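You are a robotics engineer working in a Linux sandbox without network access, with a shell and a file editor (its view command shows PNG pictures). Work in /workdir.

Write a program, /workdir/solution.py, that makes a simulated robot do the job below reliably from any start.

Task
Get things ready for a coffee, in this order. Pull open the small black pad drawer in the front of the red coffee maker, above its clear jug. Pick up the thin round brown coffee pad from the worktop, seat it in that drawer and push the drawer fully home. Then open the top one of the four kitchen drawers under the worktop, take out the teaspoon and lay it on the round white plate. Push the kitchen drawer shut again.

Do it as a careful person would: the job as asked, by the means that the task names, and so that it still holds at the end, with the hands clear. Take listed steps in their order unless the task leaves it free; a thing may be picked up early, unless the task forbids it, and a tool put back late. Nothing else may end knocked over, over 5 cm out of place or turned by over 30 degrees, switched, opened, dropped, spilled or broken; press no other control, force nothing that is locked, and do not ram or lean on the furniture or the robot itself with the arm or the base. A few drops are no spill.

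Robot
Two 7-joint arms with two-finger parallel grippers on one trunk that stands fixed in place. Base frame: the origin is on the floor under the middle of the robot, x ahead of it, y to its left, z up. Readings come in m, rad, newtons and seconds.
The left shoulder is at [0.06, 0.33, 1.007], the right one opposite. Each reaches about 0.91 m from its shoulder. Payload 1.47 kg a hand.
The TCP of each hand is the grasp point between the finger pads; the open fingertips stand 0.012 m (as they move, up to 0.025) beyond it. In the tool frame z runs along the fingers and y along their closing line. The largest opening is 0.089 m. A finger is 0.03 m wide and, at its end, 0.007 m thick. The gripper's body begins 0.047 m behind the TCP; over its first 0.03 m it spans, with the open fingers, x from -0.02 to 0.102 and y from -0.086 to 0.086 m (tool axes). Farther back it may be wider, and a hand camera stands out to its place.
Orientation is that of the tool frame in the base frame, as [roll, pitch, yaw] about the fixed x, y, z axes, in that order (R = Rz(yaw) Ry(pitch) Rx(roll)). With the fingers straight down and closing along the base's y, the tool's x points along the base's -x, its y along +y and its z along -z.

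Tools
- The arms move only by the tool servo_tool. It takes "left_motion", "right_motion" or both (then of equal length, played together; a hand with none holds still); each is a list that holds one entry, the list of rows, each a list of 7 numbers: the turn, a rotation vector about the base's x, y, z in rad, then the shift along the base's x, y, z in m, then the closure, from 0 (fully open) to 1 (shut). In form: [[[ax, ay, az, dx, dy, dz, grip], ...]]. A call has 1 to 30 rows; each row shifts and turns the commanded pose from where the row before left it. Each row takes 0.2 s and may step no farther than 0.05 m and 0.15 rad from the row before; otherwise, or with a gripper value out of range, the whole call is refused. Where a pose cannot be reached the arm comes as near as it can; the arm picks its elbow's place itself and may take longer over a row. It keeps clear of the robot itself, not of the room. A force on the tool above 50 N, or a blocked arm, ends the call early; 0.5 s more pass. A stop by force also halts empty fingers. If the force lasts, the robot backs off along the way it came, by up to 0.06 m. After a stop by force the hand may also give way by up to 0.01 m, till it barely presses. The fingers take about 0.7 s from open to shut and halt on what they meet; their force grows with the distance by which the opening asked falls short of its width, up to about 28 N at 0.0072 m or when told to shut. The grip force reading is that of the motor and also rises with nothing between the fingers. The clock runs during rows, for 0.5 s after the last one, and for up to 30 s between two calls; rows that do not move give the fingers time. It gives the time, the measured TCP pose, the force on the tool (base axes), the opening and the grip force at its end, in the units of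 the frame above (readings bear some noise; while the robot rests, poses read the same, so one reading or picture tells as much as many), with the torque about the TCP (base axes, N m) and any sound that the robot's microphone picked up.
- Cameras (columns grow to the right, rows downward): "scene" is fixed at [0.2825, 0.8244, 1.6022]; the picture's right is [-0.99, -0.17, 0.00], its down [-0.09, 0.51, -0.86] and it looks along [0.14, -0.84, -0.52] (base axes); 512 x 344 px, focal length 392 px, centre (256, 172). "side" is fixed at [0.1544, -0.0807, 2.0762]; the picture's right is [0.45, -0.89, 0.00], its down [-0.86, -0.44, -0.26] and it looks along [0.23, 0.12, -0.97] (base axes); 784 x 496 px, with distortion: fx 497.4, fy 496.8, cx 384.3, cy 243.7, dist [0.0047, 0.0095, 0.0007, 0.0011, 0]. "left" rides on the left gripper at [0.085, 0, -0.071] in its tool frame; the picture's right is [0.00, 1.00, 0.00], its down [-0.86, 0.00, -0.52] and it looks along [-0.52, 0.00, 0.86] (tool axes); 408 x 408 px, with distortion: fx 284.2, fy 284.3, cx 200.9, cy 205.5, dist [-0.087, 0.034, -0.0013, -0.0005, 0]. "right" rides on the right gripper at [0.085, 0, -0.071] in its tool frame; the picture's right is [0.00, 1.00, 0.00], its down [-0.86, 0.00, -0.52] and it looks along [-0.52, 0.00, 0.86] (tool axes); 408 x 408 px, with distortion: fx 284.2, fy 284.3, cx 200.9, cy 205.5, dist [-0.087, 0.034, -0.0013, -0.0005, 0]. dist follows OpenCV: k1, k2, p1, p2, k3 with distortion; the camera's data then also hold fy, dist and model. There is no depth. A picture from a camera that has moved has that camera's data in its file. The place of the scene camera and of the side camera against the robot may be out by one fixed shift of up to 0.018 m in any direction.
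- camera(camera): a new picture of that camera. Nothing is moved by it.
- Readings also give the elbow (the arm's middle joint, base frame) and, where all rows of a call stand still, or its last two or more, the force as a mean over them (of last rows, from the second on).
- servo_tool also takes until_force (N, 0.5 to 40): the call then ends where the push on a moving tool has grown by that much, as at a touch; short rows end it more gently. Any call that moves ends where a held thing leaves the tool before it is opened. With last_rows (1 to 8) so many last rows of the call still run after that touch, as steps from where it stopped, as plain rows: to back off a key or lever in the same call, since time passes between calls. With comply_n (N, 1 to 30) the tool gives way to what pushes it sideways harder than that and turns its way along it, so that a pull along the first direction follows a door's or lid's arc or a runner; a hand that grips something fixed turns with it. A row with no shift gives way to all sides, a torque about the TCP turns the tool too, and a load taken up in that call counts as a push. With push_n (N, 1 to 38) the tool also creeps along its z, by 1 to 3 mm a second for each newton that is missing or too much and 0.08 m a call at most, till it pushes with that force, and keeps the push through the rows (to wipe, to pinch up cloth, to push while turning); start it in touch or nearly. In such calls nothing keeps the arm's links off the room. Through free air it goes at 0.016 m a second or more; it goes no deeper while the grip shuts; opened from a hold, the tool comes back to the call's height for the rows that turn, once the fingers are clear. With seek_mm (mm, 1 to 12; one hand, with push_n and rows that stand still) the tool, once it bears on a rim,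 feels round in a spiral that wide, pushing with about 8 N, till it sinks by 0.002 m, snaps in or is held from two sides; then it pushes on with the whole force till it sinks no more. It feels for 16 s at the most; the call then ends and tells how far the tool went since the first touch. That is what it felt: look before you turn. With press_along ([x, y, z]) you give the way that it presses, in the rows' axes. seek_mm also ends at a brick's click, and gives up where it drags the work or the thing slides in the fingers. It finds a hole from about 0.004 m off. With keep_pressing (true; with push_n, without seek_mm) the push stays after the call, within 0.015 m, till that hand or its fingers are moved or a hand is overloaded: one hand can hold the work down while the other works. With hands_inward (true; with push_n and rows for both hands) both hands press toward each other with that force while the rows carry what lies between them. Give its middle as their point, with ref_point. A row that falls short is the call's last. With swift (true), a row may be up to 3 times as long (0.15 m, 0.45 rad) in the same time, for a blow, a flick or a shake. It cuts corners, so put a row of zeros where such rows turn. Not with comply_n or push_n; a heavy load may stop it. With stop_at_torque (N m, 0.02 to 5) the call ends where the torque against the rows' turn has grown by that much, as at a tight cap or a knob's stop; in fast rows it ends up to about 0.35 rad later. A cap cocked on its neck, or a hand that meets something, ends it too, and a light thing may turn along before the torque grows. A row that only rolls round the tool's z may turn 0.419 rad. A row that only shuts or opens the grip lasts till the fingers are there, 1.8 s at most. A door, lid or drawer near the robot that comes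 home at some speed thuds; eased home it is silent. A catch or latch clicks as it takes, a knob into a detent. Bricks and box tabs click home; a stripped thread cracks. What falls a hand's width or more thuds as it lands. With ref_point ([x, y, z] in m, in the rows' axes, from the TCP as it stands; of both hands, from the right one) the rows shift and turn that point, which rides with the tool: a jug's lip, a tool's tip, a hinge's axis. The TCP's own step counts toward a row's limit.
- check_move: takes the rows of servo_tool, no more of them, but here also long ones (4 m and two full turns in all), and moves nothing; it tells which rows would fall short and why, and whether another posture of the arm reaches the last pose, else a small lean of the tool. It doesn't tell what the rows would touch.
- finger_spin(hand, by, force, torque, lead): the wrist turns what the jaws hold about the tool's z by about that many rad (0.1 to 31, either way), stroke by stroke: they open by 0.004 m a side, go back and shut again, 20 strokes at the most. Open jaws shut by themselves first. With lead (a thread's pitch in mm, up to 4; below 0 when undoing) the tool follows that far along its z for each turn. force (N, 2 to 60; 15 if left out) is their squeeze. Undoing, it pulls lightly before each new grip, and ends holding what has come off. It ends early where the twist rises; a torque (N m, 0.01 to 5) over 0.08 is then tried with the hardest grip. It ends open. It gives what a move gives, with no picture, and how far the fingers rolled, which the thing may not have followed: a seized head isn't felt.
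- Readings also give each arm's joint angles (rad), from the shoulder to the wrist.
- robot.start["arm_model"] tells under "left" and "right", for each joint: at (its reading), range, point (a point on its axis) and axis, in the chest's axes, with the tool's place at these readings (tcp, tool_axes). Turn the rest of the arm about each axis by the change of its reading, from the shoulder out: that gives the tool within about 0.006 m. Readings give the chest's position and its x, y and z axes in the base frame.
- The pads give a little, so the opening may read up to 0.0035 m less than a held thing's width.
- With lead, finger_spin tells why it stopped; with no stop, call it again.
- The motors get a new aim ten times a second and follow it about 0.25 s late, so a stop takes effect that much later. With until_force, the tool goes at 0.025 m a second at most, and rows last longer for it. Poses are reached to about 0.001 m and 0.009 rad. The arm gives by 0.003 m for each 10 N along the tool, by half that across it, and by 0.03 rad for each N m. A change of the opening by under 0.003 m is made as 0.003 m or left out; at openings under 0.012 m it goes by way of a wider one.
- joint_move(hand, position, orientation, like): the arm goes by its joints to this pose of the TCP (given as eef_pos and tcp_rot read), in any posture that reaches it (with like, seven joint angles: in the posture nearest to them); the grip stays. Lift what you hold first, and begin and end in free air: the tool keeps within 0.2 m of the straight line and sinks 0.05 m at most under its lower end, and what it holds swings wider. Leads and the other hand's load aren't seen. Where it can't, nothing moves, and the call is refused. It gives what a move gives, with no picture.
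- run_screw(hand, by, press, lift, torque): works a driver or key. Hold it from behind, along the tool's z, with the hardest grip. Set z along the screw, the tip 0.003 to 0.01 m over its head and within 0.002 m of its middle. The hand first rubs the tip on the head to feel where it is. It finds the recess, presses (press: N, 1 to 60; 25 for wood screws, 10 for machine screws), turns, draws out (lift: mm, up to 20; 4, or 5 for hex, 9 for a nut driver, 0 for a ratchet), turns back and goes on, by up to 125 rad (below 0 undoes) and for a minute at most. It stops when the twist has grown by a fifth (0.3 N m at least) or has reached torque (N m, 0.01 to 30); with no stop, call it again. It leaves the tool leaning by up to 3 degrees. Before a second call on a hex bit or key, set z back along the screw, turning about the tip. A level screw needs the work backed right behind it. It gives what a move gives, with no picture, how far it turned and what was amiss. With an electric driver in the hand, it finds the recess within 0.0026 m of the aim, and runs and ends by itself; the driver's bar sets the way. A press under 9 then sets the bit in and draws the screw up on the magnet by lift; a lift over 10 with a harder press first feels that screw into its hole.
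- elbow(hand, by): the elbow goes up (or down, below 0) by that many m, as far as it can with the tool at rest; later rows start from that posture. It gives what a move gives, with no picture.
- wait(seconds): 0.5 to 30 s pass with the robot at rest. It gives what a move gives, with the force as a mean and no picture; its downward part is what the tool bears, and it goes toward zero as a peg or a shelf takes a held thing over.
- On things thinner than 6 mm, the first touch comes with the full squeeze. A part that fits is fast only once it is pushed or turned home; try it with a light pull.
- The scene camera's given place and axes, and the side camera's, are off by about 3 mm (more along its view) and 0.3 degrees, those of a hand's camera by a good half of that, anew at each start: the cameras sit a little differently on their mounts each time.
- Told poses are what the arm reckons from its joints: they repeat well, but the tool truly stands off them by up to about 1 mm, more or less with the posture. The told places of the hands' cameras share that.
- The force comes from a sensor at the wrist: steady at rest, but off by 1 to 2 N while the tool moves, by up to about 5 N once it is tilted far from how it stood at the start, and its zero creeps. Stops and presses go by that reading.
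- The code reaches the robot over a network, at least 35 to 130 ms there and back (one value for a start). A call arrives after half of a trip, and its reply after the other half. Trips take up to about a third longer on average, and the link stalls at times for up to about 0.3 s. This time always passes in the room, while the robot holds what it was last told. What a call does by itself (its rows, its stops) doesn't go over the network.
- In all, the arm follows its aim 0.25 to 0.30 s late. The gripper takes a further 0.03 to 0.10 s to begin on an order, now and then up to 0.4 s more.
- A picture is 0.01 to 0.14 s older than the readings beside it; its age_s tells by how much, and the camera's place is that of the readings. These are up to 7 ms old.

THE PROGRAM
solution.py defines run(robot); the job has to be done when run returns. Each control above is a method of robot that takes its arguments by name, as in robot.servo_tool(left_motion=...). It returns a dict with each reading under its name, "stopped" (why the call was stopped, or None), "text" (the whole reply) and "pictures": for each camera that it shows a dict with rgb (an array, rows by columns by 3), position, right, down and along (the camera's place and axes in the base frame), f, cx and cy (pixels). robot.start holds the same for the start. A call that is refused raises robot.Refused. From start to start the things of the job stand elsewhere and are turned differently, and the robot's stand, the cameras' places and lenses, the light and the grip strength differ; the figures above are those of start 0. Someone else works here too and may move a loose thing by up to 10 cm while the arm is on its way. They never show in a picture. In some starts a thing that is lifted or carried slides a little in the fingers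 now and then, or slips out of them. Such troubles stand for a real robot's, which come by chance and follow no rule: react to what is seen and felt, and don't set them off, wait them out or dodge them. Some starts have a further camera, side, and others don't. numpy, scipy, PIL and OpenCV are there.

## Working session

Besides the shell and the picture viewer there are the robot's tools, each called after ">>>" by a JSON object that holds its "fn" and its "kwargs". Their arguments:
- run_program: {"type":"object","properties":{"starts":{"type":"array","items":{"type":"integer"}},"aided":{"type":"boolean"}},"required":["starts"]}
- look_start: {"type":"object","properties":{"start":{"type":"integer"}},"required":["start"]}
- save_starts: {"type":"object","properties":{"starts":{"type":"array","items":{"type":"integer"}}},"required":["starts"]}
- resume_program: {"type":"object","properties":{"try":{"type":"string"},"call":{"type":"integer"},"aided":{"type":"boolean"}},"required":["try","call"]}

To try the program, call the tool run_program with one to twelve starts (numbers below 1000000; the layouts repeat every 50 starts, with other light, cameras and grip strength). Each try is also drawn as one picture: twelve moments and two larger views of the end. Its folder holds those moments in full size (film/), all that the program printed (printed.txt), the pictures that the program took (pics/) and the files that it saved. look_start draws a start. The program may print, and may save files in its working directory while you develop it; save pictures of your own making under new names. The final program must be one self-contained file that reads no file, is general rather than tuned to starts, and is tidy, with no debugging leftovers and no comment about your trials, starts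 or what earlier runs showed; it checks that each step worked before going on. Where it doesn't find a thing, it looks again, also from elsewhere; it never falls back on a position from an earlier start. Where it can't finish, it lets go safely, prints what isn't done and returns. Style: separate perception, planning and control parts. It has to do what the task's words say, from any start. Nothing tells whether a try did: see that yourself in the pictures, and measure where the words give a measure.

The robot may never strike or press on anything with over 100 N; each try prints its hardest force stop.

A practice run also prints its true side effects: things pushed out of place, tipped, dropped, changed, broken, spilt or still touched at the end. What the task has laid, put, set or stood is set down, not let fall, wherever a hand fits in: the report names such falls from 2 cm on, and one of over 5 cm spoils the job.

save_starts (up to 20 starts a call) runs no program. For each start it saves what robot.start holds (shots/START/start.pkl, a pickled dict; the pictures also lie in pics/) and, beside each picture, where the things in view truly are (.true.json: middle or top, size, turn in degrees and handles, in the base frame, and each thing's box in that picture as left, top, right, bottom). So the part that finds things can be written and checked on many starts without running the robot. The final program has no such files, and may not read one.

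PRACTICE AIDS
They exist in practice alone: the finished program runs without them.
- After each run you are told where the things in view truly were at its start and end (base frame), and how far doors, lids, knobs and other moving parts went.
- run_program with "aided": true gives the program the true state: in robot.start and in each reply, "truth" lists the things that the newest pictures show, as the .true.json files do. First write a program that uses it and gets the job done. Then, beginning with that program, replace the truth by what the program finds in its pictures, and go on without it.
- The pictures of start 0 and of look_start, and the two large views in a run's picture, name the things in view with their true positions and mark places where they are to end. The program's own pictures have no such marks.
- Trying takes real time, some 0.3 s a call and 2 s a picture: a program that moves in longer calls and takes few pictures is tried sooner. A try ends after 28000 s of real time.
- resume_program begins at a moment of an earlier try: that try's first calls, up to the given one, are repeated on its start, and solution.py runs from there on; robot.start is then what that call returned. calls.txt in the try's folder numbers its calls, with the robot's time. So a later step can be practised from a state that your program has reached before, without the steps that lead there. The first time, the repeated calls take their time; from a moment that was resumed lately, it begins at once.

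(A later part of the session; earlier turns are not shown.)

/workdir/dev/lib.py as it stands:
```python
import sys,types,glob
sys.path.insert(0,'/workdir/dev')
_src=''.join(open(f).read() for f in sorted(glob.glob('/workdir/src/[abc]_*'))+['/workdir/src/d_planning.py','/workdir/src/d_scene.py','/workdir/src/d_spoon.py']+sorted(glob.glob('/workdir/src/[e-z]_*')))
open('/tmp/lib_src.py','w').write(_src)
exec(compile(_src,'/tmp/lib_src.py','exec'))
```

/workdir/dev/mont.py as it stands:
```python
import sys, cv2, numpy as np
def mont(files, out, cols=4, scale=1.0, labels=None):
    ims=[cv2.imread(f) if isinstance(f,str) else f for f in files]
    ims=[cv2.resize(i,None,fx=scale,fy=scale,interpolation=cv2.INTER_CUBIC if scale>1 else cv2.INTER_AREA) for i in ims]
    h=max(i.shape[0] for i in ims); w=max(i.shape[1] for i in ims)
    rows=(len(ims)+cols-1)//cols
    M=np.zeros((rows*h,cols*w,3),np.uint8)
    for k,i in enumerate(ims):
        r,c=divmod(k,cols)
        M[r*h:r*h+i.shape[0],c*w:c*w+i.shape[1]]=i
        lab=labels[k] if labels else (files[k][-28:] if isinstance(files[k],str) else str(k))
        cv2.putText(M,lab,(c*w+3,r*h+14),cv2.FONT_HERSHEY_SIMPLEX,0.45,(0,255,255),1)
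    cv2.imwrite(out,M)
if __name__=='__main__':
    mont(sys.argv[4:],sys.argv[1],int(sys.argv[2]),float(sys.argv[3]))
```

```bash
cd /workdir; cat src/a_geometry.py src/b_shapes.py src/d_planning.py
```

```text
"""Get things ready for a coffee: a pad into the coffee maker, a teaspoon onto the plate.

Parts: geometry, the shapes of the things, perception, planning, control, the job.
All lengths are in metres, angles in radians, places in the robot's base frame unless
a Frame is named.
"""
from collections import Counter, namedtuple
from contextlib import suppress
from dataclasses import dataclass, field, replace
from itertools import product

import cv2
import numpy as np
from scipy import ndimage, optimize
from scipy.spatial.transform import Rotation

# ======================================================================================
# Geometry
# ======================================================================================

HANDS = ("left", "right")
UP = np.array([0.0, 0.0, 1.0])
rad = np.radians


class Trouble(Exception):
    """A step could not be done."""


def turn(axis, angle):
    return Rotation.from_euler(axis, angle).as_matrix()


def tool_axes(heading, lean=0.0, roll=0.0):
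    """Fingers down, tipped forward by lean towards heading, then rolled about themselves.

    With no roll they close across the heading and the camera trails behind them."""
    return turn("z", heading) @ turn("y", -lean) @ np.diag([-1.0, 1.0, -1.0]) @ turn("z", roll)


def bearing(vector):
    return float(np.arctan2(vector[1], vector[0]))


def towards(heading):
    return np.array([np.cos(heading), np.sin(heading), 0.0])


def other_than(hand):
    return HANDS[1 - HANDS.index(hand)]


def wrapped(angle):
    return (angle + np.pi) % (2 * np.pi) - np.pi


class Pose(namedtuple("Pose", "position axes")):
    """Place and orientation of a tool."""

    def shifted(self, offset):
        return Pose(self.position + offset, self.axes)

    def backed(self, distance):
        return self.shifted(-distance * self.axes[:, 2])

    def turned(self, angle):
        """Turned about the upright line through the TCP."""
        return Pose(self.position, turn("z", angle) @ self.axes)

    def carry(self, points):
        """Where points that are given in the tool frame lie."""
        return self.position[..., None, :] + points @ self.axes.swapaxes(-1, -2)

    def gap_to(self, other):
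        """The shift and the rotation vector that lead to the other pose."""
        return other.position - self.position, Rotation.from_matrix(other.axes @ self.axes.T).as_rotvec()


@dataclass(frozen=True)
class Frame:
    """An upright frame. For furniture and appliances x points into them, y to the left."""
    origin: np.ndarray
    heading: float

    @property
    def axes(self):
        cos, sin = np.cos(self.heading), np.sin(self.heading)
        return np.array([[cos, -sin, 0.0], [sin, cos, 0.0], [0.0, 0.0, 1.0]])

    @property
    def inward(self):
        return self.axes[:, 0]

    def to_base(self, local):
        return self.origin + np.asarray(local, float) @ self.axes.T

    def to_local(self, points):
        return (np.asarray(points, float) - self.origin) @ self.axes

    def moved(self, local):
        return Frame(self.to_base(local), self.heading)


BASE = Frame(np.zeros(3), 0.0)


@dataclass(frozen=True)
class Box:
    """An obstacle. So many of the hand's balls, from the fingertips on, are free to meet it."""
    frame: Frame
    low: tuple
    high: tuple
    exempt: int = 0

    def distance(self, points):
        local = self.frame.to_local(points)
        beyond = np.maximum(np.subtract(self.low, local), local - self.high)
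        return np.linalg.norm(np.maximum(beyond, 0), axis=-1) + np.minimum(beyond.max(axis=-1), 0)

    def hides(self, eye, points, margin):
        """Whether the box, grown by the margin, lies between the eye and each point."""
        start = self.frame.to_local(eye)
        ways = self.frame.to_local(points) - start + 1e-9
        low, high = (np.subtract(self.low, margin) - start) / ways, (np.add(self.high, margin) - start) / ways
        enter, leave = np.minimum(low, high).max(-1), np.maximum(low, high).min(-1)
        return (enter < leave) & (enter < 1) & (leave > 0)


def distances(points, boxes):
    """How far each ball's middle (second last axis) is from the nearest box that counts for it."""
    free = np.full(points.shape[:-1], np.inf)
    for box in boxes:
        free[..., box.exempt:] = np.minimum(free[..., box.exempt:], box.distance(points[..., box.exempt:, :]))
    return free


# ======================================================================================
# Shapes: the build of the robot and of the things it handles (never their places)
# ======================================================================================

FULL_OPENING = 0.089
FINGER_HALF_WIDTH = 0.016
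STAND_FRONT = 0.16
STAND = [Box(BASE, (-0.14, -0.47, 0.70), (STAND_FRONT, 0.47, 0.752)),
         Box(BASE, (-0.14, -0.04, 0.75), (-0.06, 0.04, 1.45)),
         Box(BASE, (-0.17, -0.13, 1.45), (0.03, 0.13, 1.65))]

# Kitchen units, from the upper front edge of the worktop.
WORKTOP_THICKNESS = 0.04
UNIT_SETBACK = 0.038
LOW_THINGS = 0.035
APPLIANCE_SETBACK, APPLIANCE_HEIGHT = 0.19, 0.26
CUPBOARD_SETBACK, CUPBOARD_HEIGHT = 0.25, 0.53

# Kitchen drawer, from the middle of its handle's bar.
BAR_RADIUS, BAR_HALF_SPAN = 0.006, 0.08
FRONT_FACE, FRONT_BACK, FRONT_TOP, FRONT_HALF_WIDTH = 0.041, 0.059, 0.072, 0.297
TRAY_FRONT, TRAY_BACK, TRAY_FLOOR, TRAY_RIM, TRAY_HALF_WIDTH = 0.071, 0.49, -0.037, 0.041, 0.25
DRAWER_TRAVEL, DRAWER_PITCH, BAR_DEPTH = 0.46, 0.1435, 0.114
HANDLE_LINE = np.array([(0.034, 0.0745, 0), (0.027, 0.0745, 0), (0.02, 0.0745, 0), (0.0137, 0.073, 0), (0.0068, 0.067, 0)]
                       + [(0.09 * y - 0.0015, y, 0) for y in (0.056, 0.046, 0.033, 0.02, 0.007)])
HANDLE_LINE = np.vstack([HANDLE_LINE, HANDLE_LINE[::-1] * (1, -1, 1)])

# Coffee maker, from the worktop under the middle of its shut pad drawer (the basket).
MAKER_BASE = (-0.0745, -0.2, 0.0), (0.135, 0.0837, 0.03)
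MAKER_LID = (-0.062, -0.0743, 0.216), (0.136, 0.0743, 0.2485)
MAKER_COLUMN = (0.077, -0.0743, 0.03), (0.135, 0.0743, 0.2485)
MAKER_HEAD = (-0.057, -0.075, 0.161), (0.135, 0.075, 0.25)
MAKER_JUG = (-0.095, -0.05, 0.03), (0.06, 0.05, 0.137)
MAKER_TANK = (0.0, -0.19, 0.03), (0.135, 0.075, 0.2)
TAB_ROOT, TAB_END, TAB_WIDTH, TAB_HEIGHT = -0.055, -0.090, 0.04, 0.185
BASKET_FLOOR, BASKET_RIM, BASKET_HALF_WIDTH, BASKET_TRAVEL = 0.173, 0.2, 0.049, 0.115

PAD_RADIUS, PAD_THICKNESS = 0.033, 0.011
PLATE_RADIUS, PLATE_RIM, PLATE_FLOOR = 0.1, 0.022, 0.005

# The teaspoon, from under its middle towards the bowl: rows of (x, half width, height of the edge).
SPOON = np.array([(-0.0705, 0.0, 0.0025), (-0.068, 0.0038, 0.0028), (-0.06, 0.0042, 0.003), (-0.04, 0.0037, 0.0056),
                  (-0.02, 0.0027, 0.0093), (0.0, 0.0018, 0.0127), (0.022, 0.002, 0.0125), (0.027, 0.0083, 0.0097),
                  (0.034, 0.0125, 0.009), (0.044, 0.0145, 0.0085), (0.055, 0.0127, 0.008), (0.064, 0.0083, 0.009),
                  (0.0695, 0.0, 0.0095)])


def block(low, high, bevel):
    """Corners of a box with bevelled edges."""
    return np.array([np.where(signs, high, low) + np.where(signs, -bevel, bevel) * inset
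                     for signs in product((0, 1), repeat=3) for inset in 1 - np.eye(3)])


def drum(*rings, square=0.0):
    """Points round a body with these (radius, height) rings, drawn apart to a rounded square."""
    circle = np.array([towards(angle) for angle in rad(np.arange(3.75, 360, 7.5))])
    return np.vstack([radius * circle + square * np.sign(circle) + height * UP for radius, height in rings])


PAD_BODY = drum((PAD_RADIUS, 0.002), (PAD_RADIUS, 0.007), (0.8 * PAD_RADIUS, PAD_THICKNESS))
PLATE_BODY = drum((PLATE_RADIUS, PLATE_RIM - 0.003), (PLATE_RADIUS, PLATE_RIM))
BASKET_BODIES = [drum((0.0315, BASKET_RIM - 0.001), (0.0275, BASKET_FLOOR - 0.004), square=0.018),
                 block((-0.085, -TAB_WIDTH / 2, 0.18), (TAB_ROOT, TAB_WIDTH / 2, 0.188), 0.001)]
MAKER_BODIES = [block(*MAKER_BASE, 0.008), block(*MAKER_LID, 0.004), block(*MAKER_COLUMN, 0.008)]


def finger_reach(width):
    """How far the fingertips stand beyond the TCP at this opening."""
    return np.sqrt(0.055 ** 2 - (width / 2 - 0.0087) ** 2) - 0.0305


def hand_in_view(width):
    """Corners, in the tool frame, of the convex parts of a hand that its own camera sees."""
    tip, half = finger_reach(width), width / 2
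    fingers = [list(product((-0.017, 0.017), (half - 0.001, half + 0.008), (tip + 0.001, tip - 0.045))),
               list(product((-0.016, 0.016), (half + 0.003, half + 0.014), (tip - 0.017, tip - 0.05))),
               [*product((-0.012, 0.012), (half + 0.002, half + 0.02), (tip - 0.038, tip - 0.05)),
                *product((-0.012, 0.012), (0.004, 0.05 + 0.4 * width), (-0.046 - 0.2 * width, -0.062))]]
    body = list(product((-0.02, 0.031), (-0.06, 0.06), (-0.048, -0.06)))
    return [np.multiply(part, (1, side, 1)) for part in fingers for side in (1, -1)] + [np.array(body)]


FINGERTIP_BALLS, FINGER_BALLS = 4, 10


def hand_balls(width):
    """Balls (x, y, z, radius) in the tool frame that outline a hand, from the fingertips up."""
    tip, half = finger_reach(width), width / 2
    knuckle = np.array([0.0, 0.045 + 0.4 * width, -0.042 - 0.27 * width, 0.009])
    half_hand = [(0.012, half + 0.003, tip - 0.004, 0.005), (-0.012, half + 0.003, tip - 0.004, 0.005),
                 (0.009, half + 0.007, tip - 0.018, 0.008), (-0.009, half + 0.007, tip - 0.018, 0.008),
                 (0.0, half + 0.005, tip - 0.042, 0.015), knuckle,
                 (knuckle + (0.0, half + 0.009, tip - 0.045, 0.013)) / 2]
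    for back in np.linspace(0.0, 0.078, 6):
        radius = 0.012 + 0.2 * back
        half_hand += [(x, 0.052 - 0.07 * back - radius, -0.06 - back, radius)
                      for x in (radius - 0.021 - 0.18 * back, 0.030 + 0.09 * back - radius)]
    half_hand += [(-0.052, 0.013, z, 0.006) for z in (-0.089, -0.103, -0.118)]
    camera = [(0.095, 0.0, -0.085, 0.0185), (0.07, 0.0, -0.105, 0.009), (0.05, 0.0, -0.118, 0.009), (0.03, 0.0, -0.105, 0.016)]
    wrist = [(0.0, 0.0, -0.165, 0.040), (0.0, 0.045, -0.17, 0.015), (0.0, 0.0, -0.19, 0.042),
             (0.0, 0.0, -0.22, 0.048), (0.0, 0.0, -0.255, 0.055)]
    return np.array([np.multiply(ball, (1, side, 1, 1)) for ball in half_hand for side in (1, -1)] + camera + wrist)


# ======================================================================================
# Planning: postures and paths that are in reach and keep clear
# ======================================================================================

class Chain:
    """Kinematics of one arm, for many postures at once."""

    def __init__(self, start, hand):
        model = start["arm_model"][hand]
        chest, axes = np.array(start["chest position"]), np.array(start["chest axes"])
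        self.rest = np.array(model["at"])
        self.points = np.array(model["point"]) @ axes + chest
        self.axes = np.array(model["axis"]) @ axes
        self.axes /= np.linalg.norm(self.axes, axis=1, keepdims=True)
        self.tool = Pose(np.array(model["tcp"]) @ axes + chest, (np.array(model["tool_axes"]) @ axes).T)
        self.shoulder = self.points[0]
        self.skew = np.cross(np.eye(3)[None], self.axes[:, None])
        self.low, self.high = np.array(model["range"]).T
        self.high[3], self.low[5], self.high[5] = 2.85, -1.25, 2.7  # folded further, the arm meets itself

    def forward(self, postures):
        """Tool poses, and the points and axes of the joints."""
        angles = (postures - self.rest)[..., None, None]
        turns = np.eye(3) + np.sin(angles) * self.skew + (1 - np.cos(angles)) * (self.skew @ self.skew)
        rotation, shift = np.broadcast_to(np.eye(3), turns.shape[:-3] + (3, 3)), 0.0
        points, axes = [], []
        for joint in range(7):
            points.append(rotation @ self.points[joint] + shift)
            axes.append(rotation @ self.axes[joint])
            rotation = rotation @ turns[..., joint, :, :]
            shift = points[-1] - rotation @ self.points[joint]
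        tool = Pose(rotation @ self.tool.position + shift, rotation @ self.tool.axes)
        return tool, np.stack(points, -2), np.stack(axes, -2)

    def solve(self, goals, postures, rounds):
        """Move the joints by the least amount towards the goals, as the arm's own servo does."""
        for done in range(rounds + 1):
            tool, points, axes = self.forward(postures)
            twist = Rotation.from_matrix(goals.axes @ tool.axes.swapaxes(-1, -2)).as_rotvec()
            error = np.concatenate([goals.position - tool.position, 0.3 * twist], -1)
            if done == rounds:
                return postures, np.linalg.norm(error, axis=-1)
            jacobian = np.concatenate([np.cross(axes, tool.position[:, None] - points), 0.3 * axes], -1)
            gram = jacobian.swapaxes(-1, -2) @ jacobian + 1e-4 * np.eye(6)
            step = (jacobian @ np.linalg.solve(gram, error[..., None]))[..., 0]
            step *= np.minimum(1, 0.4 / (np.abs(step).max(-1, keepdims=True) + 1e-9))
            postures = np.clip(postures + step, self.low, self.high)

    def seeds(self, target, count, generator):
        """Assorted postures with the elbow high that face the target."""
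        seeds = generator.normal([0, -0.1, 0, 1.7, 0, 1.2, 0], [0.6, 0.4, 0.7, 0.4, 0.8, 0.6, 0], (count, 7))
        seeds[:, 0] += bearing(target - self.shoulder) * np.sign(self.axes[0, 2])
        seeds[:, 6] = np.linspace(-2.6, 2.6, count)
        return np.clip(seeds, self.low, self.high)

    def balls(self, postures, width):
        """Middles and radii of balls that cover the hand and the moving links."""
        tool, points, _ = self.forward(postures)
        hand = hand_balls(width)
        shoulder, elbow, wrist = points[..., 0, :], points[..., 3, :], points[..., 5, :]
        links = [wrist, 0.75 * wrist + 0.25 * elbow, 0.5 * (wrist + elbow), 0.25 * wrist + 0.75 * elbow,
                 elbow, 0.7 * elbow + 0.3 * shoulder]
        return (np.concatenate([tool.carry(hand[:, :3]), np.stack(links, -2)], -2),
                np.concatenate([hand[:, 3], [0.085, 0.075, 0.08, 0.09, 0.10, 0.085]]))

    def column(self, radius):
        return Box(Frame(self.shoulder, 0.0), (-radius, -radius, -0.27), (radius, radius, radius - 0.01))


@dataclass
class Option:
    """One way to do a step: tool poses to pass in straight lines, and what speaks against it."""
    hand: str
    poses: list
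    width: float
    penalty: float = 0.0
    notes: dict = field(default_factory=dict)


class Planner:
    """Ranks options, and finds joint routes to their first poses."""
    SEEDS = 9
    COMFORT = 0.03
    LINKS = 6  # the last balls are those of the links, the others the hand's

    def __init__(self, start):
        self.chains = {hand: Chain(start, hand) for hand in HANDS}
        self.generator = np.random.default_rng(0)
        self.parked = {}

    def bearing_from(self, hand, point):
        return bearing(point - self.chains[hand].shoulder)

    def clearances(self, hand, postures, width, boxes, joints):
        """Free distance of each ball of the arm from the boxes, the stand and the other arm."""
        middles, radii = self.chains[hand].balls(postures, width)
        other = other_than(hand)
        free = distances(middles, [*boxes, *STAND, self.chains[hand].column(0.06), self.chains[other].column(0.095)])
        others, sizes = self.chains[other].balls(joints[other], FULL_OPENING)
        for middle, size in zip(others, sizes):
            if size > 0.03:
                free = np.minimum(free, np.linalg.norm(middles - middle, axis=-1) - size - 0.02)
        free = np.minimum(free, np.linalg.norm(middles - others[:-self.LINKS].mean(0), axis=-1) - 0.13)
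        return free - radii

    def rate(self, options, boxes, joints, from_here=False):
        """(cost, option, first posture) for every workable posture of one hand's options."""
        hand, chain = options[0].hand, self.chains[options[0].hand]
        seeds = joints[hand][None]
        if not from_here:
            seeds = np.vstack([seeds, chain.seeds(options[0].poses[0].position, self.SEEDS, self.generator)])
        which = np.repeat(np.arange(len(options)), len(seeds))
        positions = np.array([[pose.position for pose in option.poses] for option in options])
        axes = np.array([[pose.axes for pose in option.poses] for option in options])
        postures, error = chain.solve(Pose(positions[which, 0], axes[which, 0]), np.tile(seeds, (len(options), 1)), 30)
        which, path = which[error < 5e-4], postures[error < 5e-4, None]
        for leg in range(positions.shape[1] - 1):
            shifts = positions[:, leg + 1] - positions[:, leg]
            twists = Rotation.from_matrix(axes[:, leg + 1] @ axes[:, leg].swapaxes(-1, -2)).as_rotvec()
            steps = 1 + int(max(np.linalg.norm(shifts, axis=1).max() / 0.025, np.linalg.norm(twists, axis=1).max() / 0.1))
            for share in np.linspace(0, 1, steps + 1)[1:]:
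                if not len(which):
                    return []
                goals = Pose((positions[:, leg] + share * shifts)[which],
                             (Rotation.from_rotvec(share * twists).as_matrix() @ axes[:, leg])[which])
                postures, error = chain.solve(goals, path[:, -1], 3)
                smooth = (error < 1e-3) & (np.abs(postures - path[:, -1]).max(1) < 0.35)
                which, path = which[smooth], np.concatenate([path, postures[:, None]], 1)[smooth]
        if not len(which):
            return []
        slack = np.minimum(path - chain.low, chain.high - path).min(1)
        free = self.clearances(hand, path, options[0].width, boxes, joints).min(1)
        travel = np.abs(path[:, 0] - joints[hand]) @ [1, 1, 0.7, 0.7, 0.4, 0.4, 0.25]
        tightness = np.square(np.maximum(0, 1 - free / self.COMFORT))
        cost = (3.0 * tightness[:, :-self.LINKS].max(1) + 3.0 * tightness[:, -self.LINKS:].sum(1)
                + 3.0 * np.square(np.maximum(0, 1 - slack / 0.4)).sum(1)
                + 3.0 * np.square(np.maximum(0, 1 - path[:, :, 3].min(1) / 0.9))
                + 0.25 * travel + 0.2 * np.abs(path[:, :, 2]).max(1))
        workable = (slack.min(1) > 0.08) & (free.min(1) > 0.002) & (path[:, :, 3].min(1) > 0.45)
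        return [(cost[i] + options[which[i]].penalty, options[which[i]], path[i, 0]) for i in np.flatnonzero(workable)]

    def route(self, hand, goal, width, boxes, joints, roundabout=False):
        """Postures that lead to the goal posture on a clear way, or None."""
        chain, start = self.chains[hand], joints[hand]
        wanted = np.minimum(self.clearances(hand, np.array([start, goal]), width, boxes, joints).min(0) - 0.005, 0.035)

        def clear(starts, goals):
            shares = np.linspace(0, 1, 25)[:, None, None]
            free = self.clearances(hand, starts + shares * (goals - starts), width, boxes, joints)
            return (free >= wanted).all(axis=(0, 2))

        if not roundabout and clear(start[None], goal[None])[0]:
            return [goal]
        for spread in (0.25, 0.5, 0.9)[roundabout:]:
            shares = self.generator.uniform(0, 1, (150, 7))
            vias = start + shares * (goal - start) + self.generator.normal(0, spread, (150, 7))
            vias = np.clip(vias, chain.low + 0.2, chain.high - 0.2)
            vias = vias[clear(start[None], vias)]
            vias = vias[clear(vias, goal[None])]
            if len(vias):
                lengths = np.linalg.norm(vias - start, axis=1) + np.linalg.norm(vias - goal, axis=1)
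                return [vias[np.argmin(lengths)], goal]
        return None

    def ranked(self, options, boxes, joints, from_here=False):
        """(option, first posture) for all that works, the best first. An idle arm counts as parked."""
        rated = []
        for hand, count in sorted({(option.hand, len(option.poses)) for option in options}):
            alike = [option for option in options if (option.hand, len(option.poses)) == (hand, count)]
            rated += self.rate(alike, boxes, {**joints, **self.parked, hand: joints[hand]}, from_here)
        return [entry[1:] for entry in sorted(rated, key=lambda entry: entry[0])]

    def holds(self, sketches, joints, count):
        """The holds of the best sketches that are in reach, each once."""
        return list(dict.fromkeys(option.notes["hold"] for option, _ in self.ranked(sketches, [], joints)))[:count]
```

```bash
cd /workdir; cat src/d_scene.py src/d_spoon.py
```

```text
@dataclass
class Scene:
    """What has been found so far."""
    kitchen: Frame = None
    maker: Frame = None
    handle: Frame = None
    basket_out: float = 0.0
    drawer_out: float = 0.0

    def basket(self):
        return self.maker.moved((-self.basket_out, 0, 0))

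    def drawer(self):
        return self.handle.moved((-self.drawer_out, 0, 0))

    def obstacles(self, travelling=False):
        """While the arm travels, the fingers keep clear of everything as well."""
        boxes = self.fixtures() + self.drawers()
        return [replace(box, exempt=0) for box in boxes] if travelling else boxes

    def fixtures(self):
        kitchen, wide = self.kitchen, FRONT_HALF_WIDTH
        boxes = [Box(kitchen, (0, -3, -WORKTOP_THICKNESS), (1, 3, 0), FINGERTIP_BALLS),
                 Box(kitchen, (0, -3, 0), (1, 3, LOW_THINGS), FINGER_BALLS),
                 Box(kitchen, (CUPBOARD_SETBACK, -3, CUPBOARD_HEIGHT), (1, 3, 2))]
        spans = [(-3, 3)]
        if self.maker:
            place = kitchen.to_local(self.maker.origin)[1]
            spans = [(-3, place - 0.3), (place + 0.3, 3)]
            boxes += [Box(self.maker, *part, FINGERTIP_BALLS) for part in (MAKER_BASE, MAKER_HEAD, MAKER_JUG, MAKER_TANK)]
        boxes += [Box(kitchen, (APPLIANCE_SETBACK, low, 0), (1, high, APPLIANCE_HEIGHT)) for low, high in spans]
        if self.handle is None:
            return boxes + [Box(kitchen, (-0.015, -3, -1), (1, 3, 0))]
        return boxes + [Box(self.handle, (-0.01, -3, -1), (1, -wide, FRONT_TOP)),
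                        Box(self.handle, (-0.01, wide, -1), (1, 3, FRONT_TOP)),
                        Box(self.handle, (-0.01, -wide, -1), (1, wide, -FRONT_TOP - 0.04))]

    def drawers(self):
        boxes, half, wide = [], BASKET_HALF_WIDTH, FRONT_HALF_WIDTH
        if self.maker:
            boxes += [Box(self.basket(), (-half, -half, BASKET_FLOOR - 0.005), (half, half, BASKET_RIM), FINGER_BALLS),
                      Box(self.basket(), (TAB_END, -TAB_WIDTH / 2, TAB_HEIGHT - 0.006), (0, TAB_WIDTH / 2, TAB_HEIGHT + 0.006), FINGER_BALLS)]
        if self.handle:
            parts = [((-BAR_RADIUS, -BAR_HALF_SPAN, -BAR_RADIUS), (FRONT_FACE, BAR_HALF_SPAN, BAR_RADIUS), 0),
                     ((FRONT_FACE, -wide, -FRONT_TOP), (FRONT_BACK, wide, FRONT_TOP), 0),
                     ((FRONT_BACK, -wide, -FRONT_TOP), (TRAY_FRONT, wide, TRAY_RIM), 0),
                     ((FRONT_BACK, -wide, -FRONT_TOP), (TRAY_BACK, -TRAY_HALF_WIDTH, TRAY_RIM), 0),
                     ((FRONT_BACK, TRAY_HALF_WIDTH, -FRONT_TOP), (TRAY_BACK, wide, TRAY_RIM), 0),
                     ((FRONT_BACK, -wide, -FRONT_TOP), (TRAY_BACK, wide, TRAY_FLOOR), FINGER_BALLS)]
            boxes += [Box(self.drawer(), *part) for part in parts]
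        return boxes

    def screens(self):
        """What may hide the floor of the open kitchen drawer."""
        return self.fixtures()[:1] + self.drawers()[-5:-1]

    def ground_under(self, point):
        """Where a thing comes to lie that is let go at this point: on the worktop, or else in the drawer."""
        x, y, z = self.kitchen.to_local(point)
        return self.kitchen.to_base((x, y, 0 if x > 0 and z > 0 else TRAY_FLOOR - BAR_DEPTH))

    def drawer_room(self):
        """How far the kitchen drawer can come out before it nears the robot's own stand."""
        outs = np.arange(0.0, DRAWER_TRAVEL, 0.002)
        outline = [(FRONT_FACE, y, -FRONT_TOP) for y in np.linspace(-FRONT_HALF_WIDTH, FRONT_HALF_WIDTH, 61)]
        free = [STAND[0].distance(self.handle.moved((-out, 0, 0)).to_base(outline)).min() > 0.008 for out in outs]
        return float(outs[np.argmin(free + [False]) - 1])


def lowest_corner(axes, width):
    """How far the lowest corner of the fingertips lies under their middle."""
    return FINGER_HALF_WIDTH * abs(axes[2, 0]) + width / 2 * abs(axes[2, 1])


def tips_at(point, axes, width):
    """The pose that has the middle of the fingertips at the point."""
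    return Pose(np.asarray(point, float), axes).backed(finger_reach(width))


def parking_options(hand, shoulder):
    side = np.sign(shoulder[1])
    return [Option(hand, [Pose(shoulder + 0.3 * towards(side * rad(swing)) + 0.26 * UP, tool_axes(side * rad(swing), 0, rad(roll)))],
                   FULL_OPENING, abs(swing - 70) / 40) for swing, roll in product((50, 70, 90), (-90, 0, 90))]


def viewing_options(mounts, target, eyes, heading):
    """Poses that aim a hand's camera at the target from one of the eyes; earlier eyes are better."""
    options = []
    for (hand, mount), (rank, eye), roll in product(mounts.items(), enumerate(eyes), (0, -35, 35, 180, 145, -145)):
        along = (target - eye) / np.linalg.norm(target - eye)
        right = np.cross(towards(heading) + 0.5 * UP, along)
        right /= np.linalg.norm(right)
        axes = np.column_stack([right, np.cross(along, right), along]) @ turn("z", rad(roll)) @ mount.axes.T
        options.append(Option(hand, [Pose(eye - axes @ mount.position, axes)], FULL_OPENING,
                              0.8 * rank + abs(np.sin(rad(roll)))))
    return options


def clear_eyes(place, points, screens):
    """Places in the frame from which a camera looks down on the points past the screens, the steepest first."""
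    eyes = [0.27 * turn("z", rad(aside)) @ turn("y", rad(elevation)) @ (-1, 0, 0)
            for elevation, aside in product((68, 55, 45, 37, 30, 24, 19), (0, -25, 25))]
    hidden = [np.any([screen.hides(place.to_base(eye), points, 0.01) for screen in screens], axis=0).sum() for eye in eyes]
    return [eyes[index] for index in np.argsort(hidden, kind="stable")[:9]]


def tab_options(scene, end):
    """Pinch the pad drawer's tab by its sides and slide it till it is that far out."""
    options = []
    for hand, lean, roll in product(HANDS, rad([45, 60, 75]), rad([0, 180])):
        tips = np.array([TAB_ROOT - 0.005 - FINGER_HALF_WIDTH * np.cos(lean), 0, TAB_HEIGHT - 0.012 * np.cos(lean)])
        first, last = (tips_at(scene.maker.to_base(tips - (out, 0, 0)), tool_axes(scene.maker.heading, lean, roll), TAB_WIDTH)
                       for out in (scene.basket_out, end))
        options.append(Option(hand, [first.backed(0.07), first, last, last.backed(0.06)], 0.062, abs(lean - rad(60))))
    return options


def pad_hold(point, heading, lean, roll):
    """The pose in which the fingers hold a level pad by its edge; the point is under the pad's middle."""
    axes = tool_axes(heading, lean, roll)
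    ahead = FINGER_HALF_WIDTH * np.cos(lean) * min(1.0, lean / rad(25)) * 0.75
    tips = point + (lowest_corner(axes, 0) + 0.001) * UP + ahead * towards(heading)
    return tips_at(tips, axes, 2 * PAD_RADIUS)


PAD_OPENING = 0.082
PAD_RELEASE = 0.0145  # over the basket's floor: deeper down, the fingers have no room to open


def pad_options(scene, pad, crowding):
    """Take the pad by its edge and carry it into the basket, nearly level.

    crowding(heading) tells how much stands in the way of fingers that close across that heading."""
    basket, options = scene.basket(), []
    x, y, _ = basket.to_local(pad)
    corner = np.array((min(x, -0.03), np.copysign(max(abs(y), 0.16), y), 0) if abs(y) > 0.06 else (min(x, -0.16), y, 0))
    for heading in basket.heading + rad([-75, -50, -25, 0, 25, 50, 75]):
        penalty = 0.5 * abs(heading - basket.heading) + crowding(heading)
        for hand, roll, lean, tip in product(HANDS, rad([0, 180]), rad([25, 35, 45, 55]), rad([0, 12])):
            hold = pad_hold(pad, heading, lean - tip, roll)
            low = pad_hold(basket.to_base(corner + 0.06 * UP), heading, lean - tip, roll)
            high, over, seat = (pad_hold(basket.to_base(point), basket.heading, lean, roll) for point in (
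                corner + (BASKET_RIM + 0.025) * UP, (BASKET_RIM + 0.02) * UP, (BASKET_FLOOR + PAD_RELEASE) * UP))
            lifted = hold.shifted(0.045 * UP)
            options.append(Option(hand, [lifted, hold, lifted, low, high, over, seat], PAD_OPENING, penalty + 2 * tip + lean))
    return options


RIM_FREE = 0.145  # from so far out on, a hand gets at the drawer's front from above
WIDE_OPEN = 0.42


def handle_options(scene, end):
    """Take the drawer's handle from the front and slide it till it is that far out."""
    options = []
    for hand, lean, roll, swing in product(HANDS, rad([55, 65, 75]), rad([90, -90]), rad([-40, -20, 0, 20, 40])):
        axes = tool_axes(scene.handle.heading, lean, roll) @ turn("y", swing)
        first, last = (Pose(scene.handle.to_base((-out, 0, 0)), axes).backed(0.004) for out in (scene.drawer_out, end))
        options.append(Option(hand, [first.backed(0.07), first, last, last.backed(0.06)], 0.04, abs(swing)))
    return options


def rim_options(scene, end):
    """Take the upper edge of the drawer's front from above and slide it till it is that far out."""
    options = []
    for hand, lean, roll, along in product(HANDS, rad([-20, 0, 20]), rad([0, 180]), np.linspace(-0.18, 0.18, 7)):
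        axes = tool_axes(scene.handle.heading + rad(90), lean, roll)
        first, last = (Pose(scene.handle.to_base(((FRONT_FACE + FRONT_BACK) / 2 - out, along, FRONT_TOP + 0.006)), axes)
                       for out in (scene.drawer_out, end))
        options.append(Option(hand, [first.shifted(0.08 * UP), first, last, last.shifted(0.08 * UP)], 0.045,
                              1.5 * abs(lean) + 3 * abs(along)))
    return options


SPOON_OPENING = 0.026
CARRY_HEIGHT = 0.045
SPOON_OUTLINE = np.array([(-0.066, 0, 0.01), (-0.02, 0, 0.01), (0.047, 0.012, 0.01), (0.047, -0.012, 0.01), (0.066, 0, 0.01)])
SHUT_TIP_CORNERS = np.array([(x, y, finger_reach(0.0)) for x in (-0.015, 0.015) for y in (-0.007, 0.007)])
TIGHTEST, ROOMY = 0.003, 0.02


def hand_clearance(poses, balls, boxes):
    return (distances(poses.carry(balls[:, :3]), boxes) - balls[:, 3]).min(-1)


def cramp(clearance):
    return np.square(np.maximum(0, 1 - clearance / ROOMY))


def stacked(poses):
    return Pose(np.array([pose.position for pose in poses]), np.array([pose.axes for pose in poses]))


def way_out(scene, pose, balls, turning=True):
    """Poses from one in the drawer up to the carrying height, on the clearest way; or None.

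    The hand rises level by level, and between levels may shift across the gap and turn."""
    first = pose.backed(0.016 / -pose.axes[2, 2])
    rise = max(0.001, scene.kitchen.origin[2] + CARRY_HEIGHT - first.carry(balls[:FINGERTIP_BALLS, :3])[:, 2].min())
    rises = np.linspace(0, rise, 2 + int(rise / 0.015))
    shifts, turns = np.arange(-44, 13) * 0.005, rad(np.arange(-9, 10) * 10 if turning else [0])
    axes = np.array([first.turned(angle).axes for angle in turns])
    effort = 0.004 * np.arange(-6, 7)[:, None] ** 2 + 0.08 * np.arange(-1, 2) ** 2
    boxes, costs = scene.obstacles(), []
    for level in rises:
        if costs:
            before = ndimage.grey_erosion(costs[-1], structure=-effort, mode="constant", cval=np.inf)
        else:
            before = np.where((shifts[:, None] == 0) & (turns == 0), 0.0, np.inf)
        cells = np.nonzero(np.isfinite(before))
        free = hand_clearance(Pose(first.position + level * UP + shifts[cells[0], None] * scene.kitchen.inward,
                                   axes[cells[1]]), balls, boxes)
        before[cells] += np.where(free > TIGHTEST, cramp(free), np.inf)
        if not np.isfinite(before).any():
            return None
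        costs.append(before)
    way, cell = [], np.unravel_index(costs[-1].argmin(), costs[-1].shape)
    for index in reversed(range(len(rises))):
        way.append(first.shifted(rises[index] * UP + shifts[cell[0]] * scene.kitchen.inward).turned(turns[cell[1]]))
        around = np.pad(costs[index - 1], ((6, 6), (1, 1)), constant_values=np.inf)[cell[0]:cell[0] + 13, cell[1]:cell[1] + 3]
        cell = np.add(cell, np.unravel_index((around + effort).argmin(), effort.shape)) - (6, 1)
    return [pose] + way[::-1]


def rest_of(way, pose):
    """The poses of a rising or falling way that still lie ahead of this pose."""
    sign = np.sign(way[-1].position[2] - way[0].position[2])
    return [ahead for ahead in way[:-1] if sign * (ahead.position[2] - pose.position[2]) > 0.003] + way[-1:]


class Pinch(namedtuple("Pinch", "along lean side roll twist")):
    """A hold on the spoon: so far from its middle, leaning along it and to its side.

    With a twist, the closing fingers first turn the spoon by that much."""

    def held(self, spoon):
        """Where the spoon lies once the fingers have shut on it."""
        return Frame(spoon.to_base((self.along, 0, 0)), spoon.heading + self.twist).moved((-self.along, 0, 0))

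    def pose(self, held):
        axes = Rotation.from_rotvec(self.side * held.inward).as_matrix() @ tool_axes(held.heading, self.lean, self.roll)
        ahead = 0.6 * FINGER_HALF_WIDTH * np.cos(self.lean) * np.clip(self.lean / rad(25), -1, 1)
        tips = (self.along + ahead, 0.005 * np.tan(self.side), lowest_corner(axes, SPOON_OPENING))
        return tips_at(held.to_base(tips), axes, SPOON_OPENING)

    def penalty(self):
        return 30 * abs(self.along + 0.012) + abs(self.lean) + 3 * abs(self.side) + 4 * abs(self.twist)


PLAIN_PINCHES = [Pinch(along, lean, 0.0, roll, 0.0)
                 for along, lean, roll in product((-0.012, -0.028, 0.005), rad([0, -15, 15, -30, 30]), rad([0, 180]))]
AWKWARD_PINCHES = [Pinch(*values) for values in product((-0.012, -0.028, 0.005), rad([0, -15, 15, -30, 30, -40, 40]),
                                                        rad([0, -10, 10, -20, 20]), rad([0, 180]), rad([0, -20, 20]))]


def pinch_sketches(scene, spoon, plate, pinches):
    """Pinches that the hand has room for, each with a rough way to the plate to judge the reach by."""
    poses = [pinch.pose(pinch.held(spoon)) for pinch in pinches]
    free = hand_clearance(stacked(poses), hand_balls(SPOON_OPENING), scene.obstacles())
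    penalties = np.array([pinch.penalty() for pinch in pinches]) + 3 * cramp(free)
    options = []
    for index in [index for index in np.argsort(penalties) if free[index] > TIGHTEST][:60]:
        for hand, swing in product(HANDS, rad([-75, 0, 75])):
            laid = pinches[index].pose(Frame(plate, spoon.heading + swing))
            options.append(Option(hand, [poses[index], poses[index].shifted(0.2 * UP), laid], SPOON_OPENING,
                                  penalties[index], dict(hold=pinches[index])))
    return options


def carrying_options(scene, spoon, pinch, plate):
    """Go in to the pinch and out again, and carry the spoon to the plate, never over the floor."""
    held = pinch.held(spoon)
    hold = pinch.pose(held)
    outline = (held.to_base(SPOON_OUTLINE) - hold.position) @ hold.axes
    if spoon.origin[2] < scene.handle.origin[2]:
        way = way_out(scene, hold, np.vstack([hand_balls(SPOON_OPENING), np.column_stack([outline, np.zeros(len(outline))])]))
    else:
        way = [hold.shifted(rise * UP) for rise in (0, 0.025, CARRY_HEIGHT)]
    if way is None:
        return []
    top, options = way[-1], []
    edge = scene.handle.to_local(top.position)
    if edge[0] < 0:
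        edge[:2] = -0.01, np.clip(scene.handle.to_local(plate)[1], 0.08 - TRAY_HALF_WIDTH, TRAY_HALF_WIDTH - 0.08)
    for hand, swing in product(HANDS, rad(np.arange(-120, 121, 20))):
        heading = held.heading + hold.gap_to(top)[1][2] + swing
        laid = pinch.pose(Frame(plate, heading))
        carry = [Pose(scene.handle.to_base(edge), top.turned(swing / 2).axes), Pose(np.append(laid.position[:2], top.position[2]), laid.axes)]
        options.append(Option(hand, way[::-1] + way[1:] + carry + [laid], SPOON_OPENING, 0.3 * abs(swing),
                              dict(hold=pinch, way=way, carry=carry, heading=heading)))
    return options


class Touch(namedtuple("Touch", "along heading roll")):
    """Shut fingertips that press on the spoon so far from its middle: on its flat end or in its bowl."""
    LEANS = rad(np.arange(-15, 70, 3) + 0.1)

    def pose(self, scene, spoon, balls, boxes):
        """The pose, leaning as the room demands, and its clearance."""
        axes = np.array([tool_axes(scene.kitchen.heading + self.heading, lean, self.roll) for lean in self.LEANS])
        corners = SHUT_TIP_CORNERS @ axes.swapaxes(1, 2)
        weights = np.exp((corners[..., 2].min(1, keepdims=True) - corners[..., 2]) / 0.002)[..., None]
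        poses = Pose(spoon.to_base((self.along, 0, 0.003)) - (corners * weights).sum(1) / weights.sum(1), axes)
        free = hand_clearance(poses, balls, boxes)
        best = np.argmin(cramp(free) + 0.1 * np.abs(self.LEANS - rad(25)))
        return Pose(poses.position[best], axes[best]), free[best]


TOUCHES = [Touch(*values) for values in product((-0.054, 0.047), rad([0, -20, 20, -45, 45, -90, 90]), rad(np.arange(-165, 181, 15)))]


def touch_sketches(scene, spoon, plate, touches):
    """Ways to press on the spoon that the hand has room for; an edge of the fingertips is better than a corner."""
    balls, boxes, options = hand_balls(0.0), scene.obstacles(), []
    for touch in touches:
        pose, free = touch.pose(scene, spoon, balls, boxes)
        penalty = 3 * cramp(free) + 0.5 * abs(touch.heading) + (0.5 if touch.along > 0 else abs(np.sin(2 * touch.roll)))
        if free > TIGHTEST:
            options += [Option(hand, [pose], 0.0, penalty, dict(hold=touch)) for hand in HANDS]
    return sorted(options, key=lambda option: option.penalty)[:160]


def dragging_options(scene, spoon, touch, plate):
    """Draw the spoon out from under the worktop, and towards the plate's side of the drawer."""
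    drawer, balls, boxes = scene.drawer(), hand_balls(0.0), scene.obstacles()
    outline = drawer.to_local(spoon.to_base(SPOON_OUTLINE))
    middle = max(scene.drawer_out - 0.1, (scene.drawer_out + TRAY_FRONT) / 2)
    shift = drawer.axes @ (max(middle - outline[:, 0].mean(), TRAY_FRONT + 0.01 - outline[:, 0].min()),
                           0.25 * drawer.to_local(plate)[1] - outline[:, 1].mean(), 0)
    stroke = []
    for share in np.linspace(0, 1, 11):
        pose, free = touch.pose(scene, Frame(spoon.origin + share * shift, spoon.heading), balls, boxes)
        if free < TIGHTEST or stroke and np.linalg.norm(stroke[-1].gap_to(pose)[1]) > rad(20):
            break
        stroke.append(pose)
    if (len(stroke) - 1) / 10 * np.linalg.norm(shift) < 0.015:
        return []
    ways = [way_out(scene, pose, balls, turning=False) for pose in (stroke[0], stroke[-1])]
    if not all(ways):
        return []
    return [Option(hand, ways[0][:0:-1] + stroke + ways[1][1:], 0.0, 0.0, dict(hold=touch, way=ways[0], stroke=stroke, back=ways[1]))
            for hand in HANDS]
```

```bash
cd /workdir; cat src/e_control.py; cat dev/data.py dev/fake.py dev/ed.py
```

```text
# ======================================================================================
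# Control: moving the arms and reading the sensors
# ======================================================================================

class Arms:
    """The robot's controls, in terms of poses."""
    FAST, SLOW, CREEP = 0.035, 0.012, 0.002  # length of a row
    GIVE = 0.00015  # how far the arm springs for each newton

    def __init__(self, robot, chains):
        self.robot, self.chains, self.readings = robot, chains, robot.start
        self.closure = {hand: float(np.clip(1 - self.width(hand) / FULL_OPENING, 0, 1)) for hand in HANDS}

    def pose(self, hand):
        return Pose(np.array(self.readings[hand + "_eef_pos"]),
                    Rotation.from_euler("xyz", self.readings[hand + "_tcp_rot"]).as_matrix())

    def joints(self):
        return {hand: np.array(self.readings[hand + "_joint angles"]) for hand in HANDS}

    def width(self, hand):
        return self.readings[hand + "_width"]

    def force(self, hand):
        return np.array(self.readings[hand + "_ft_force"])

    def view(self, camera):
        return self.seen(camera, self.robot.camera(camera=camera)["pictures"][camera])

    def view_from(self, hand, pose):
        self.go(hand, pose)
        return self.view(hand)

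    def seen(self, camera, picture):
        return View(picture, self.pose(camera), self.width(camera)) if camera in HANDS else View(picture)

    def encoded(self, hand, rows):
        return [[*map(float, twist), *map(float, shift), self.closure[hand]] for twist, shift in rows]

    def reaches(self, hand, poses):
        """Whether the robot's own check finds the poses in reach, one after the other."""
        poses = [self.pose(hand), *poses[:-1][::1 + len(poses) // 30], poses[-1]]
        rows = [here.gap_to(there)[::-1] for here, there in zip(poses, poses[1:])]
        return "fall short" not in self.robot.check_move(**{hand + "_motion": [self.encoded(hand, rows)]})["text"]

    def play(self, hand, rows, **limits):
        """Play rows of (turn, shift); tells whether all of them ran."""
        rows = self.encoded(hand, rows)
        for first in range(0, len(rows), 30):
            self.readings = self.robot.servo_tool(**{hand + "_motion": [rows[first:first + 30]]}, **limits)
            if self.readings["stopped"]:
                return False
        return True

    def line(self, hand, *poses, step=FAST, **limits):
        """Move through the poses in straight lines; tells whether nothing stopped the move."""
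        rows, here = [], self.pose(hand)
        for pose in poses:
            shift, twist = here.gap_to(pose)
            count = 1 + int(max(np.linalg.norm(shift) / step, np.linalg.norm(twist) / 0.12))
            rows += [(twist / count, shift / count)] * count
            here = pose
        return self.play(hand, rows, **limits)

    def go(self, hand, *poses, step=FAST, width=None):
        """Move through free air, and make sure of arriving."""
        if width is not None and abs(width - self.width(hand)) > 0.002:
            self.set_width(hand, width)
        for leg in (poses, poses[-1:], poses[-1:]):
            if not self.line(hand, *leg, step=step):
                raise Trouble(f"the {hand} arm was stopped: {self.readings['stopped']}")
            shift, twist = self.pose(hand).gap_to(poses[-1])
            if np.linalg.norm(shift) < 0.003 and np.linalg.norm(twist) < 0.03:
                return
        if np.linalg.norm(shift) > 0.01 or np.linalg.norm(twist) > 0.08:
            raise Trouble(f"the {hand} arm fell short of its aim")

    def feel(self, hand, offset, force, step=CREEP):
        """Shift the tool until it meets that force; tells whether it did."""
        return not self.line(hand, self.pose(hand).shifted(offset), step=step, until_force=force)

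    def set_width(self, hand, width):
        """Open or shut the fingers; gives the opening they came to."""
        self.closure[hand] = float(np.clip(1 - width / FULL_OPENING, 0, 1))
        self.play(hand, [(np.zeros(3), np.zeros(3))])
        return self.width(hand)

    def clamp(self, hand):
        """Shut the fingers on something that stands fast, and give way to it; gives its width."""
        before = self.force(hand)
        self.set_width(hand, 0.0)
        self.play(hand, [(np.zeros(3), self.GIVE * (self.force(hand) - before))])
        return self.width(hand)

    def holding(self, hand):
        return self.closure[hand] == 1 and self.width(hand) > 0.0012

    def rub(self, hand, poses, force):
        """Move through the poses while pressing downward with that force."""
        press = dict(push_n=force, press_along=[0, 0, -1])
        self.play(hand, [(np.zeros(3), np.zeros(3))] * 8, **press)
        drop = (self.pose(hand).position - poses[0].position)[2] * UP
        return self.line(hand, *[pose.shifted(drop) for pose in poses[1:]], step=0.005, **press)

    def travel(self, hand, route):
        """Follow a route of postures in short stages; tells whether the arm kept to it."""
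        for goal in route:
            start = self.joints()[hand]
            stages = 1 + int(np.max(np.abs(goal - start) * [1, 1, 1, 1, 0.8, 0.8, 0.4]) / 0.8)
            for posture in np.linspace(start, goal, stages + 1)[1:]:
                tool = self.chains[hand].forward(posture)[0]
                try:
                    self.readings = self.robot.joint_move(
                        hand=hand, position=tool.position.tolist(), like=posture.tolist(),
                        orientation=Rotation.from_matrix(tool.axes).as_euler("xyz").tolist())
                except self.robot.Refused:
                    return False
                if self.readings["stopped"]:
                    raise Trouble(f"the {hand} arm was stopped on its way: {self.readings['stopped']}")
                if np.abs(self.joints()[hand] - posture).max() > 0.4:
                    return False
        return True


class Mover:
    """Brings one hand at a time to its work, while the other waits at the side."""

    def __init__(self, robot, scene):
        self.scene, self.planner = scene, Planner(robot.start)
        self.arms = Arms(robot, self.planner.chains)
        self.mounts = {hand: self.mount(robot.start["pictures"][hand], self.arms.pose(hand)) for hand in HANDS}

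    @staticmethod
    def mount(picture, tool):
        """The pose of a hand's camera in its tool frame."""
        axes = np.column_stack([picture["right"], picture["down"], picture["along"]])
        return Pose((picture["position"] - tool.position) @ tool.axes, tool.axes.T @ axes)

    def arrive(self, hand, posture):
        """Travel to the posture, by a new route if the arm does not keep to the first."""
        for attempt in range(3):
            route = self.planner.route(hand, posture, self.arms.width(hand), self.scene.obstacles(travelling=True),
                                       self.arms.joints(), roundabout=attempt > 0)
            if route is None:
                return False
            if self.arms.travel(hand, route):
                return True
        return False

    def park(self, hand):
        if hand in self.planner.parked and np.abs(self.arms.joints()[hand] - self.planner.parked[hand]).max() < 0.1:
            return
        options = parking_options(hand, self.planner.chains[hand].shoulder)
        for _, posture in self.planner.ranked(options, self.scene.obstacles(travelling=True), self.arms.joints())[:8]:
            if self.arrive(hand, posture):
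                self.planner.parked[hand] = self.arms.joints()[hand]
                return
        raise Trouble(f"the {hand} arm finds no way to the side")

    def begin(self, options, obstacles=None):
        """Go to the first pose of the best option and give that option, or None if none works."""
        for option, posture in self.planner.ranked(options, obstacles or self.scene.obstacles(), self.arms.joints())[:12]:
            self.park(other_than(option.hand))
            if self.arrive(option.hand, posture) and self.arms.reaches(option.hand, option.poses):
                self.arms.go(option.hand, option.poses[0], width=option.width)
                return option
        return None

    def view(self, target, eyes, hands=HANDS):
        """A hand camera's view of the target, or None if no hand gets to one of the eyes."""
        options = viewing_options({hand: self.mounts[hand] for hand in hands}, target, eyes, self.scene.kitchen.heading)
        option = self.begin(options, self.scene.obstacles(travelling=True))
        return self.arms.view(option.hand) if option else None


import sys,glob,time; sys.path.insert(0,'/workdir/dev')
import numpy as np; np.set_printoptions(linewidth=200,suppress=True)
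from lib import *
import truth as TR, pk
from mont import mont
def mkview(p,rd,cam):
    if cam in HANDS: v=View(p,Pose(np.array(rd[cam+'_eef_pos']),Rotation.from_euler('xyz',rd[cam+'_tcp_rot']).as_matrix()),rd[cam+'_width'])
    else: v=View(p)
    v.rgb=p['rgb']; v.cam=cam; v.rd=rd; return v
def startviews(n):
    st=TR.start(n); return {c:mkview(p,st,c) for c,p in st['pictures'].items()}
def loadv(f):
    p,T,rd=pk.load(f); v=mkview(p,rd,p['camera']); v.T=T; v.f=f; v.saw=p['seen']; v.n=int(f.split('start')[1].split('/')[0]); return v
def files(tag,runs='0[01][0-9]'):
    return sorted(f for f in glob.glob(f'/workdir/runs/{runs}_start*/*_{tag}.pkl') if int(f.split('runs/')[1][:3])>=9)
def truescene(n,T=None):
    T=T or TR.truth(n); d=TR.truth(n)['top cooker side unit drawer']; yaw=bearing(-np.array(d['axis'])); H=Frame(np.array(d['handles'][0]),yaw)
    b=T['coffee maker pad drawer']; my=bearing(-np.array(b['axis']))
    sc=Scene(H.moved((0.002,0,0.114)),Frame(np.array(b['handles'][0]),my).moved((0.073+b['now'],0,-0.185)),H)
    sc.basket_out=b['now']; sc.drawer_out=T['top cooker side unit drawer']['now']; return sc
def bgr(v): return v.rgb[:,:,::-1].copy()
def dots(im,v,pts,col=(0,255,0)):
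    for u in v.project(np.asarray(pts,float).reshape(-1,3)):
        if abs(u).max()<2000: cv2.circle(im,(int(round(u[0])),int(round(u[1]))),0,col,-1)
    return im
def grey(a,lo,hi): return cv2.cvtColor(np.clip((a-lo)/(hi-lo)*255,0,255).astype(np.uint8),cv2.COLOR_GRAY2BGR)
"""Kinematic stand-in for the robot, to try plans offline."""
import sys; sys.path.insert(0,'/workdir/dev')
import truth as TR, numpy as np
from scipy.spatial.transform import Rotation
class Fake:
    class Refused(Exception): pass
    def __init__(s,n,ns):
        s.start=TR.start(n); s.start['truth']=list(TR.truth(n).values()); s.ns=ns
        s.ch={h:ns['Chain'](s.start,h) for h in ('left','right')}; s.rd=dict(s.start); s.rd['stopped']=None
    def set(s,h,q):
        t=s.ch[h].forward(q)[0]; s.rd=dict(s.rd); s.rd[h+'_joint angles']=list(q); s.rd[h+'_eef_pos']=[round(float(x),4) for x in t.position]
        s.rd[h+'_tcp_rot']=list(Rotation.from_matrix(t.axes).as_euler('xyz')); return s.rd
    def joint_move(s,hand,position,orientation,like): return s.set(hand,np.array(like))
    def check_move(s,**kw): return dict(text='ok')
    def camera(s,camera): return dict(pictures={camera:{}},truth=[])
    def servo_tool(s,**kw):
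        for h in s.ch:
            if h+'_motion' in kw:
                q=np.array(s.rd[h+'_joint angles']); t=s.ch[h].forward(q)[0]; p,R=t
                for row in kw[h+'_motion'][0]:
                    p=p+row[3:6]; R=Rotation.from_rotvec(row[:3]).as_matrix()@R
                    q=s.ch[h].solve(s.ns['Pose'](p[None],R[None]),q[None],4)[0][0]
                s.set(h,q); s.rd[h+'_width']=0.089*(1-row[6])
        return s.rd
if __name__=='__main__':
    import time,types
    m=types.ModuleType('sol'); sys.modules['sol']=m; ns=m.__dict__; exec(open('/workdir/solution.py').read(),ns)
    for n in map(int,sys.argv[1:]):
        print('=== start',n); t=time.time()
        try: ns['run'](Fake(n,ns))
        except ns['Trouble'] as e: print('TROUBLE',e)
        print('TIME',round(time.time()-t,1))
def edit(p,*pairs):
    p='/workdir/'+p; s=open(p).read()
    for a,b in zip(pairs[::2],pairs[1::2]):
        assert s.count(a)==1,(p,a,s.count(a)); s=s.replace(a,b)
    open(p,'w').write(s)
```

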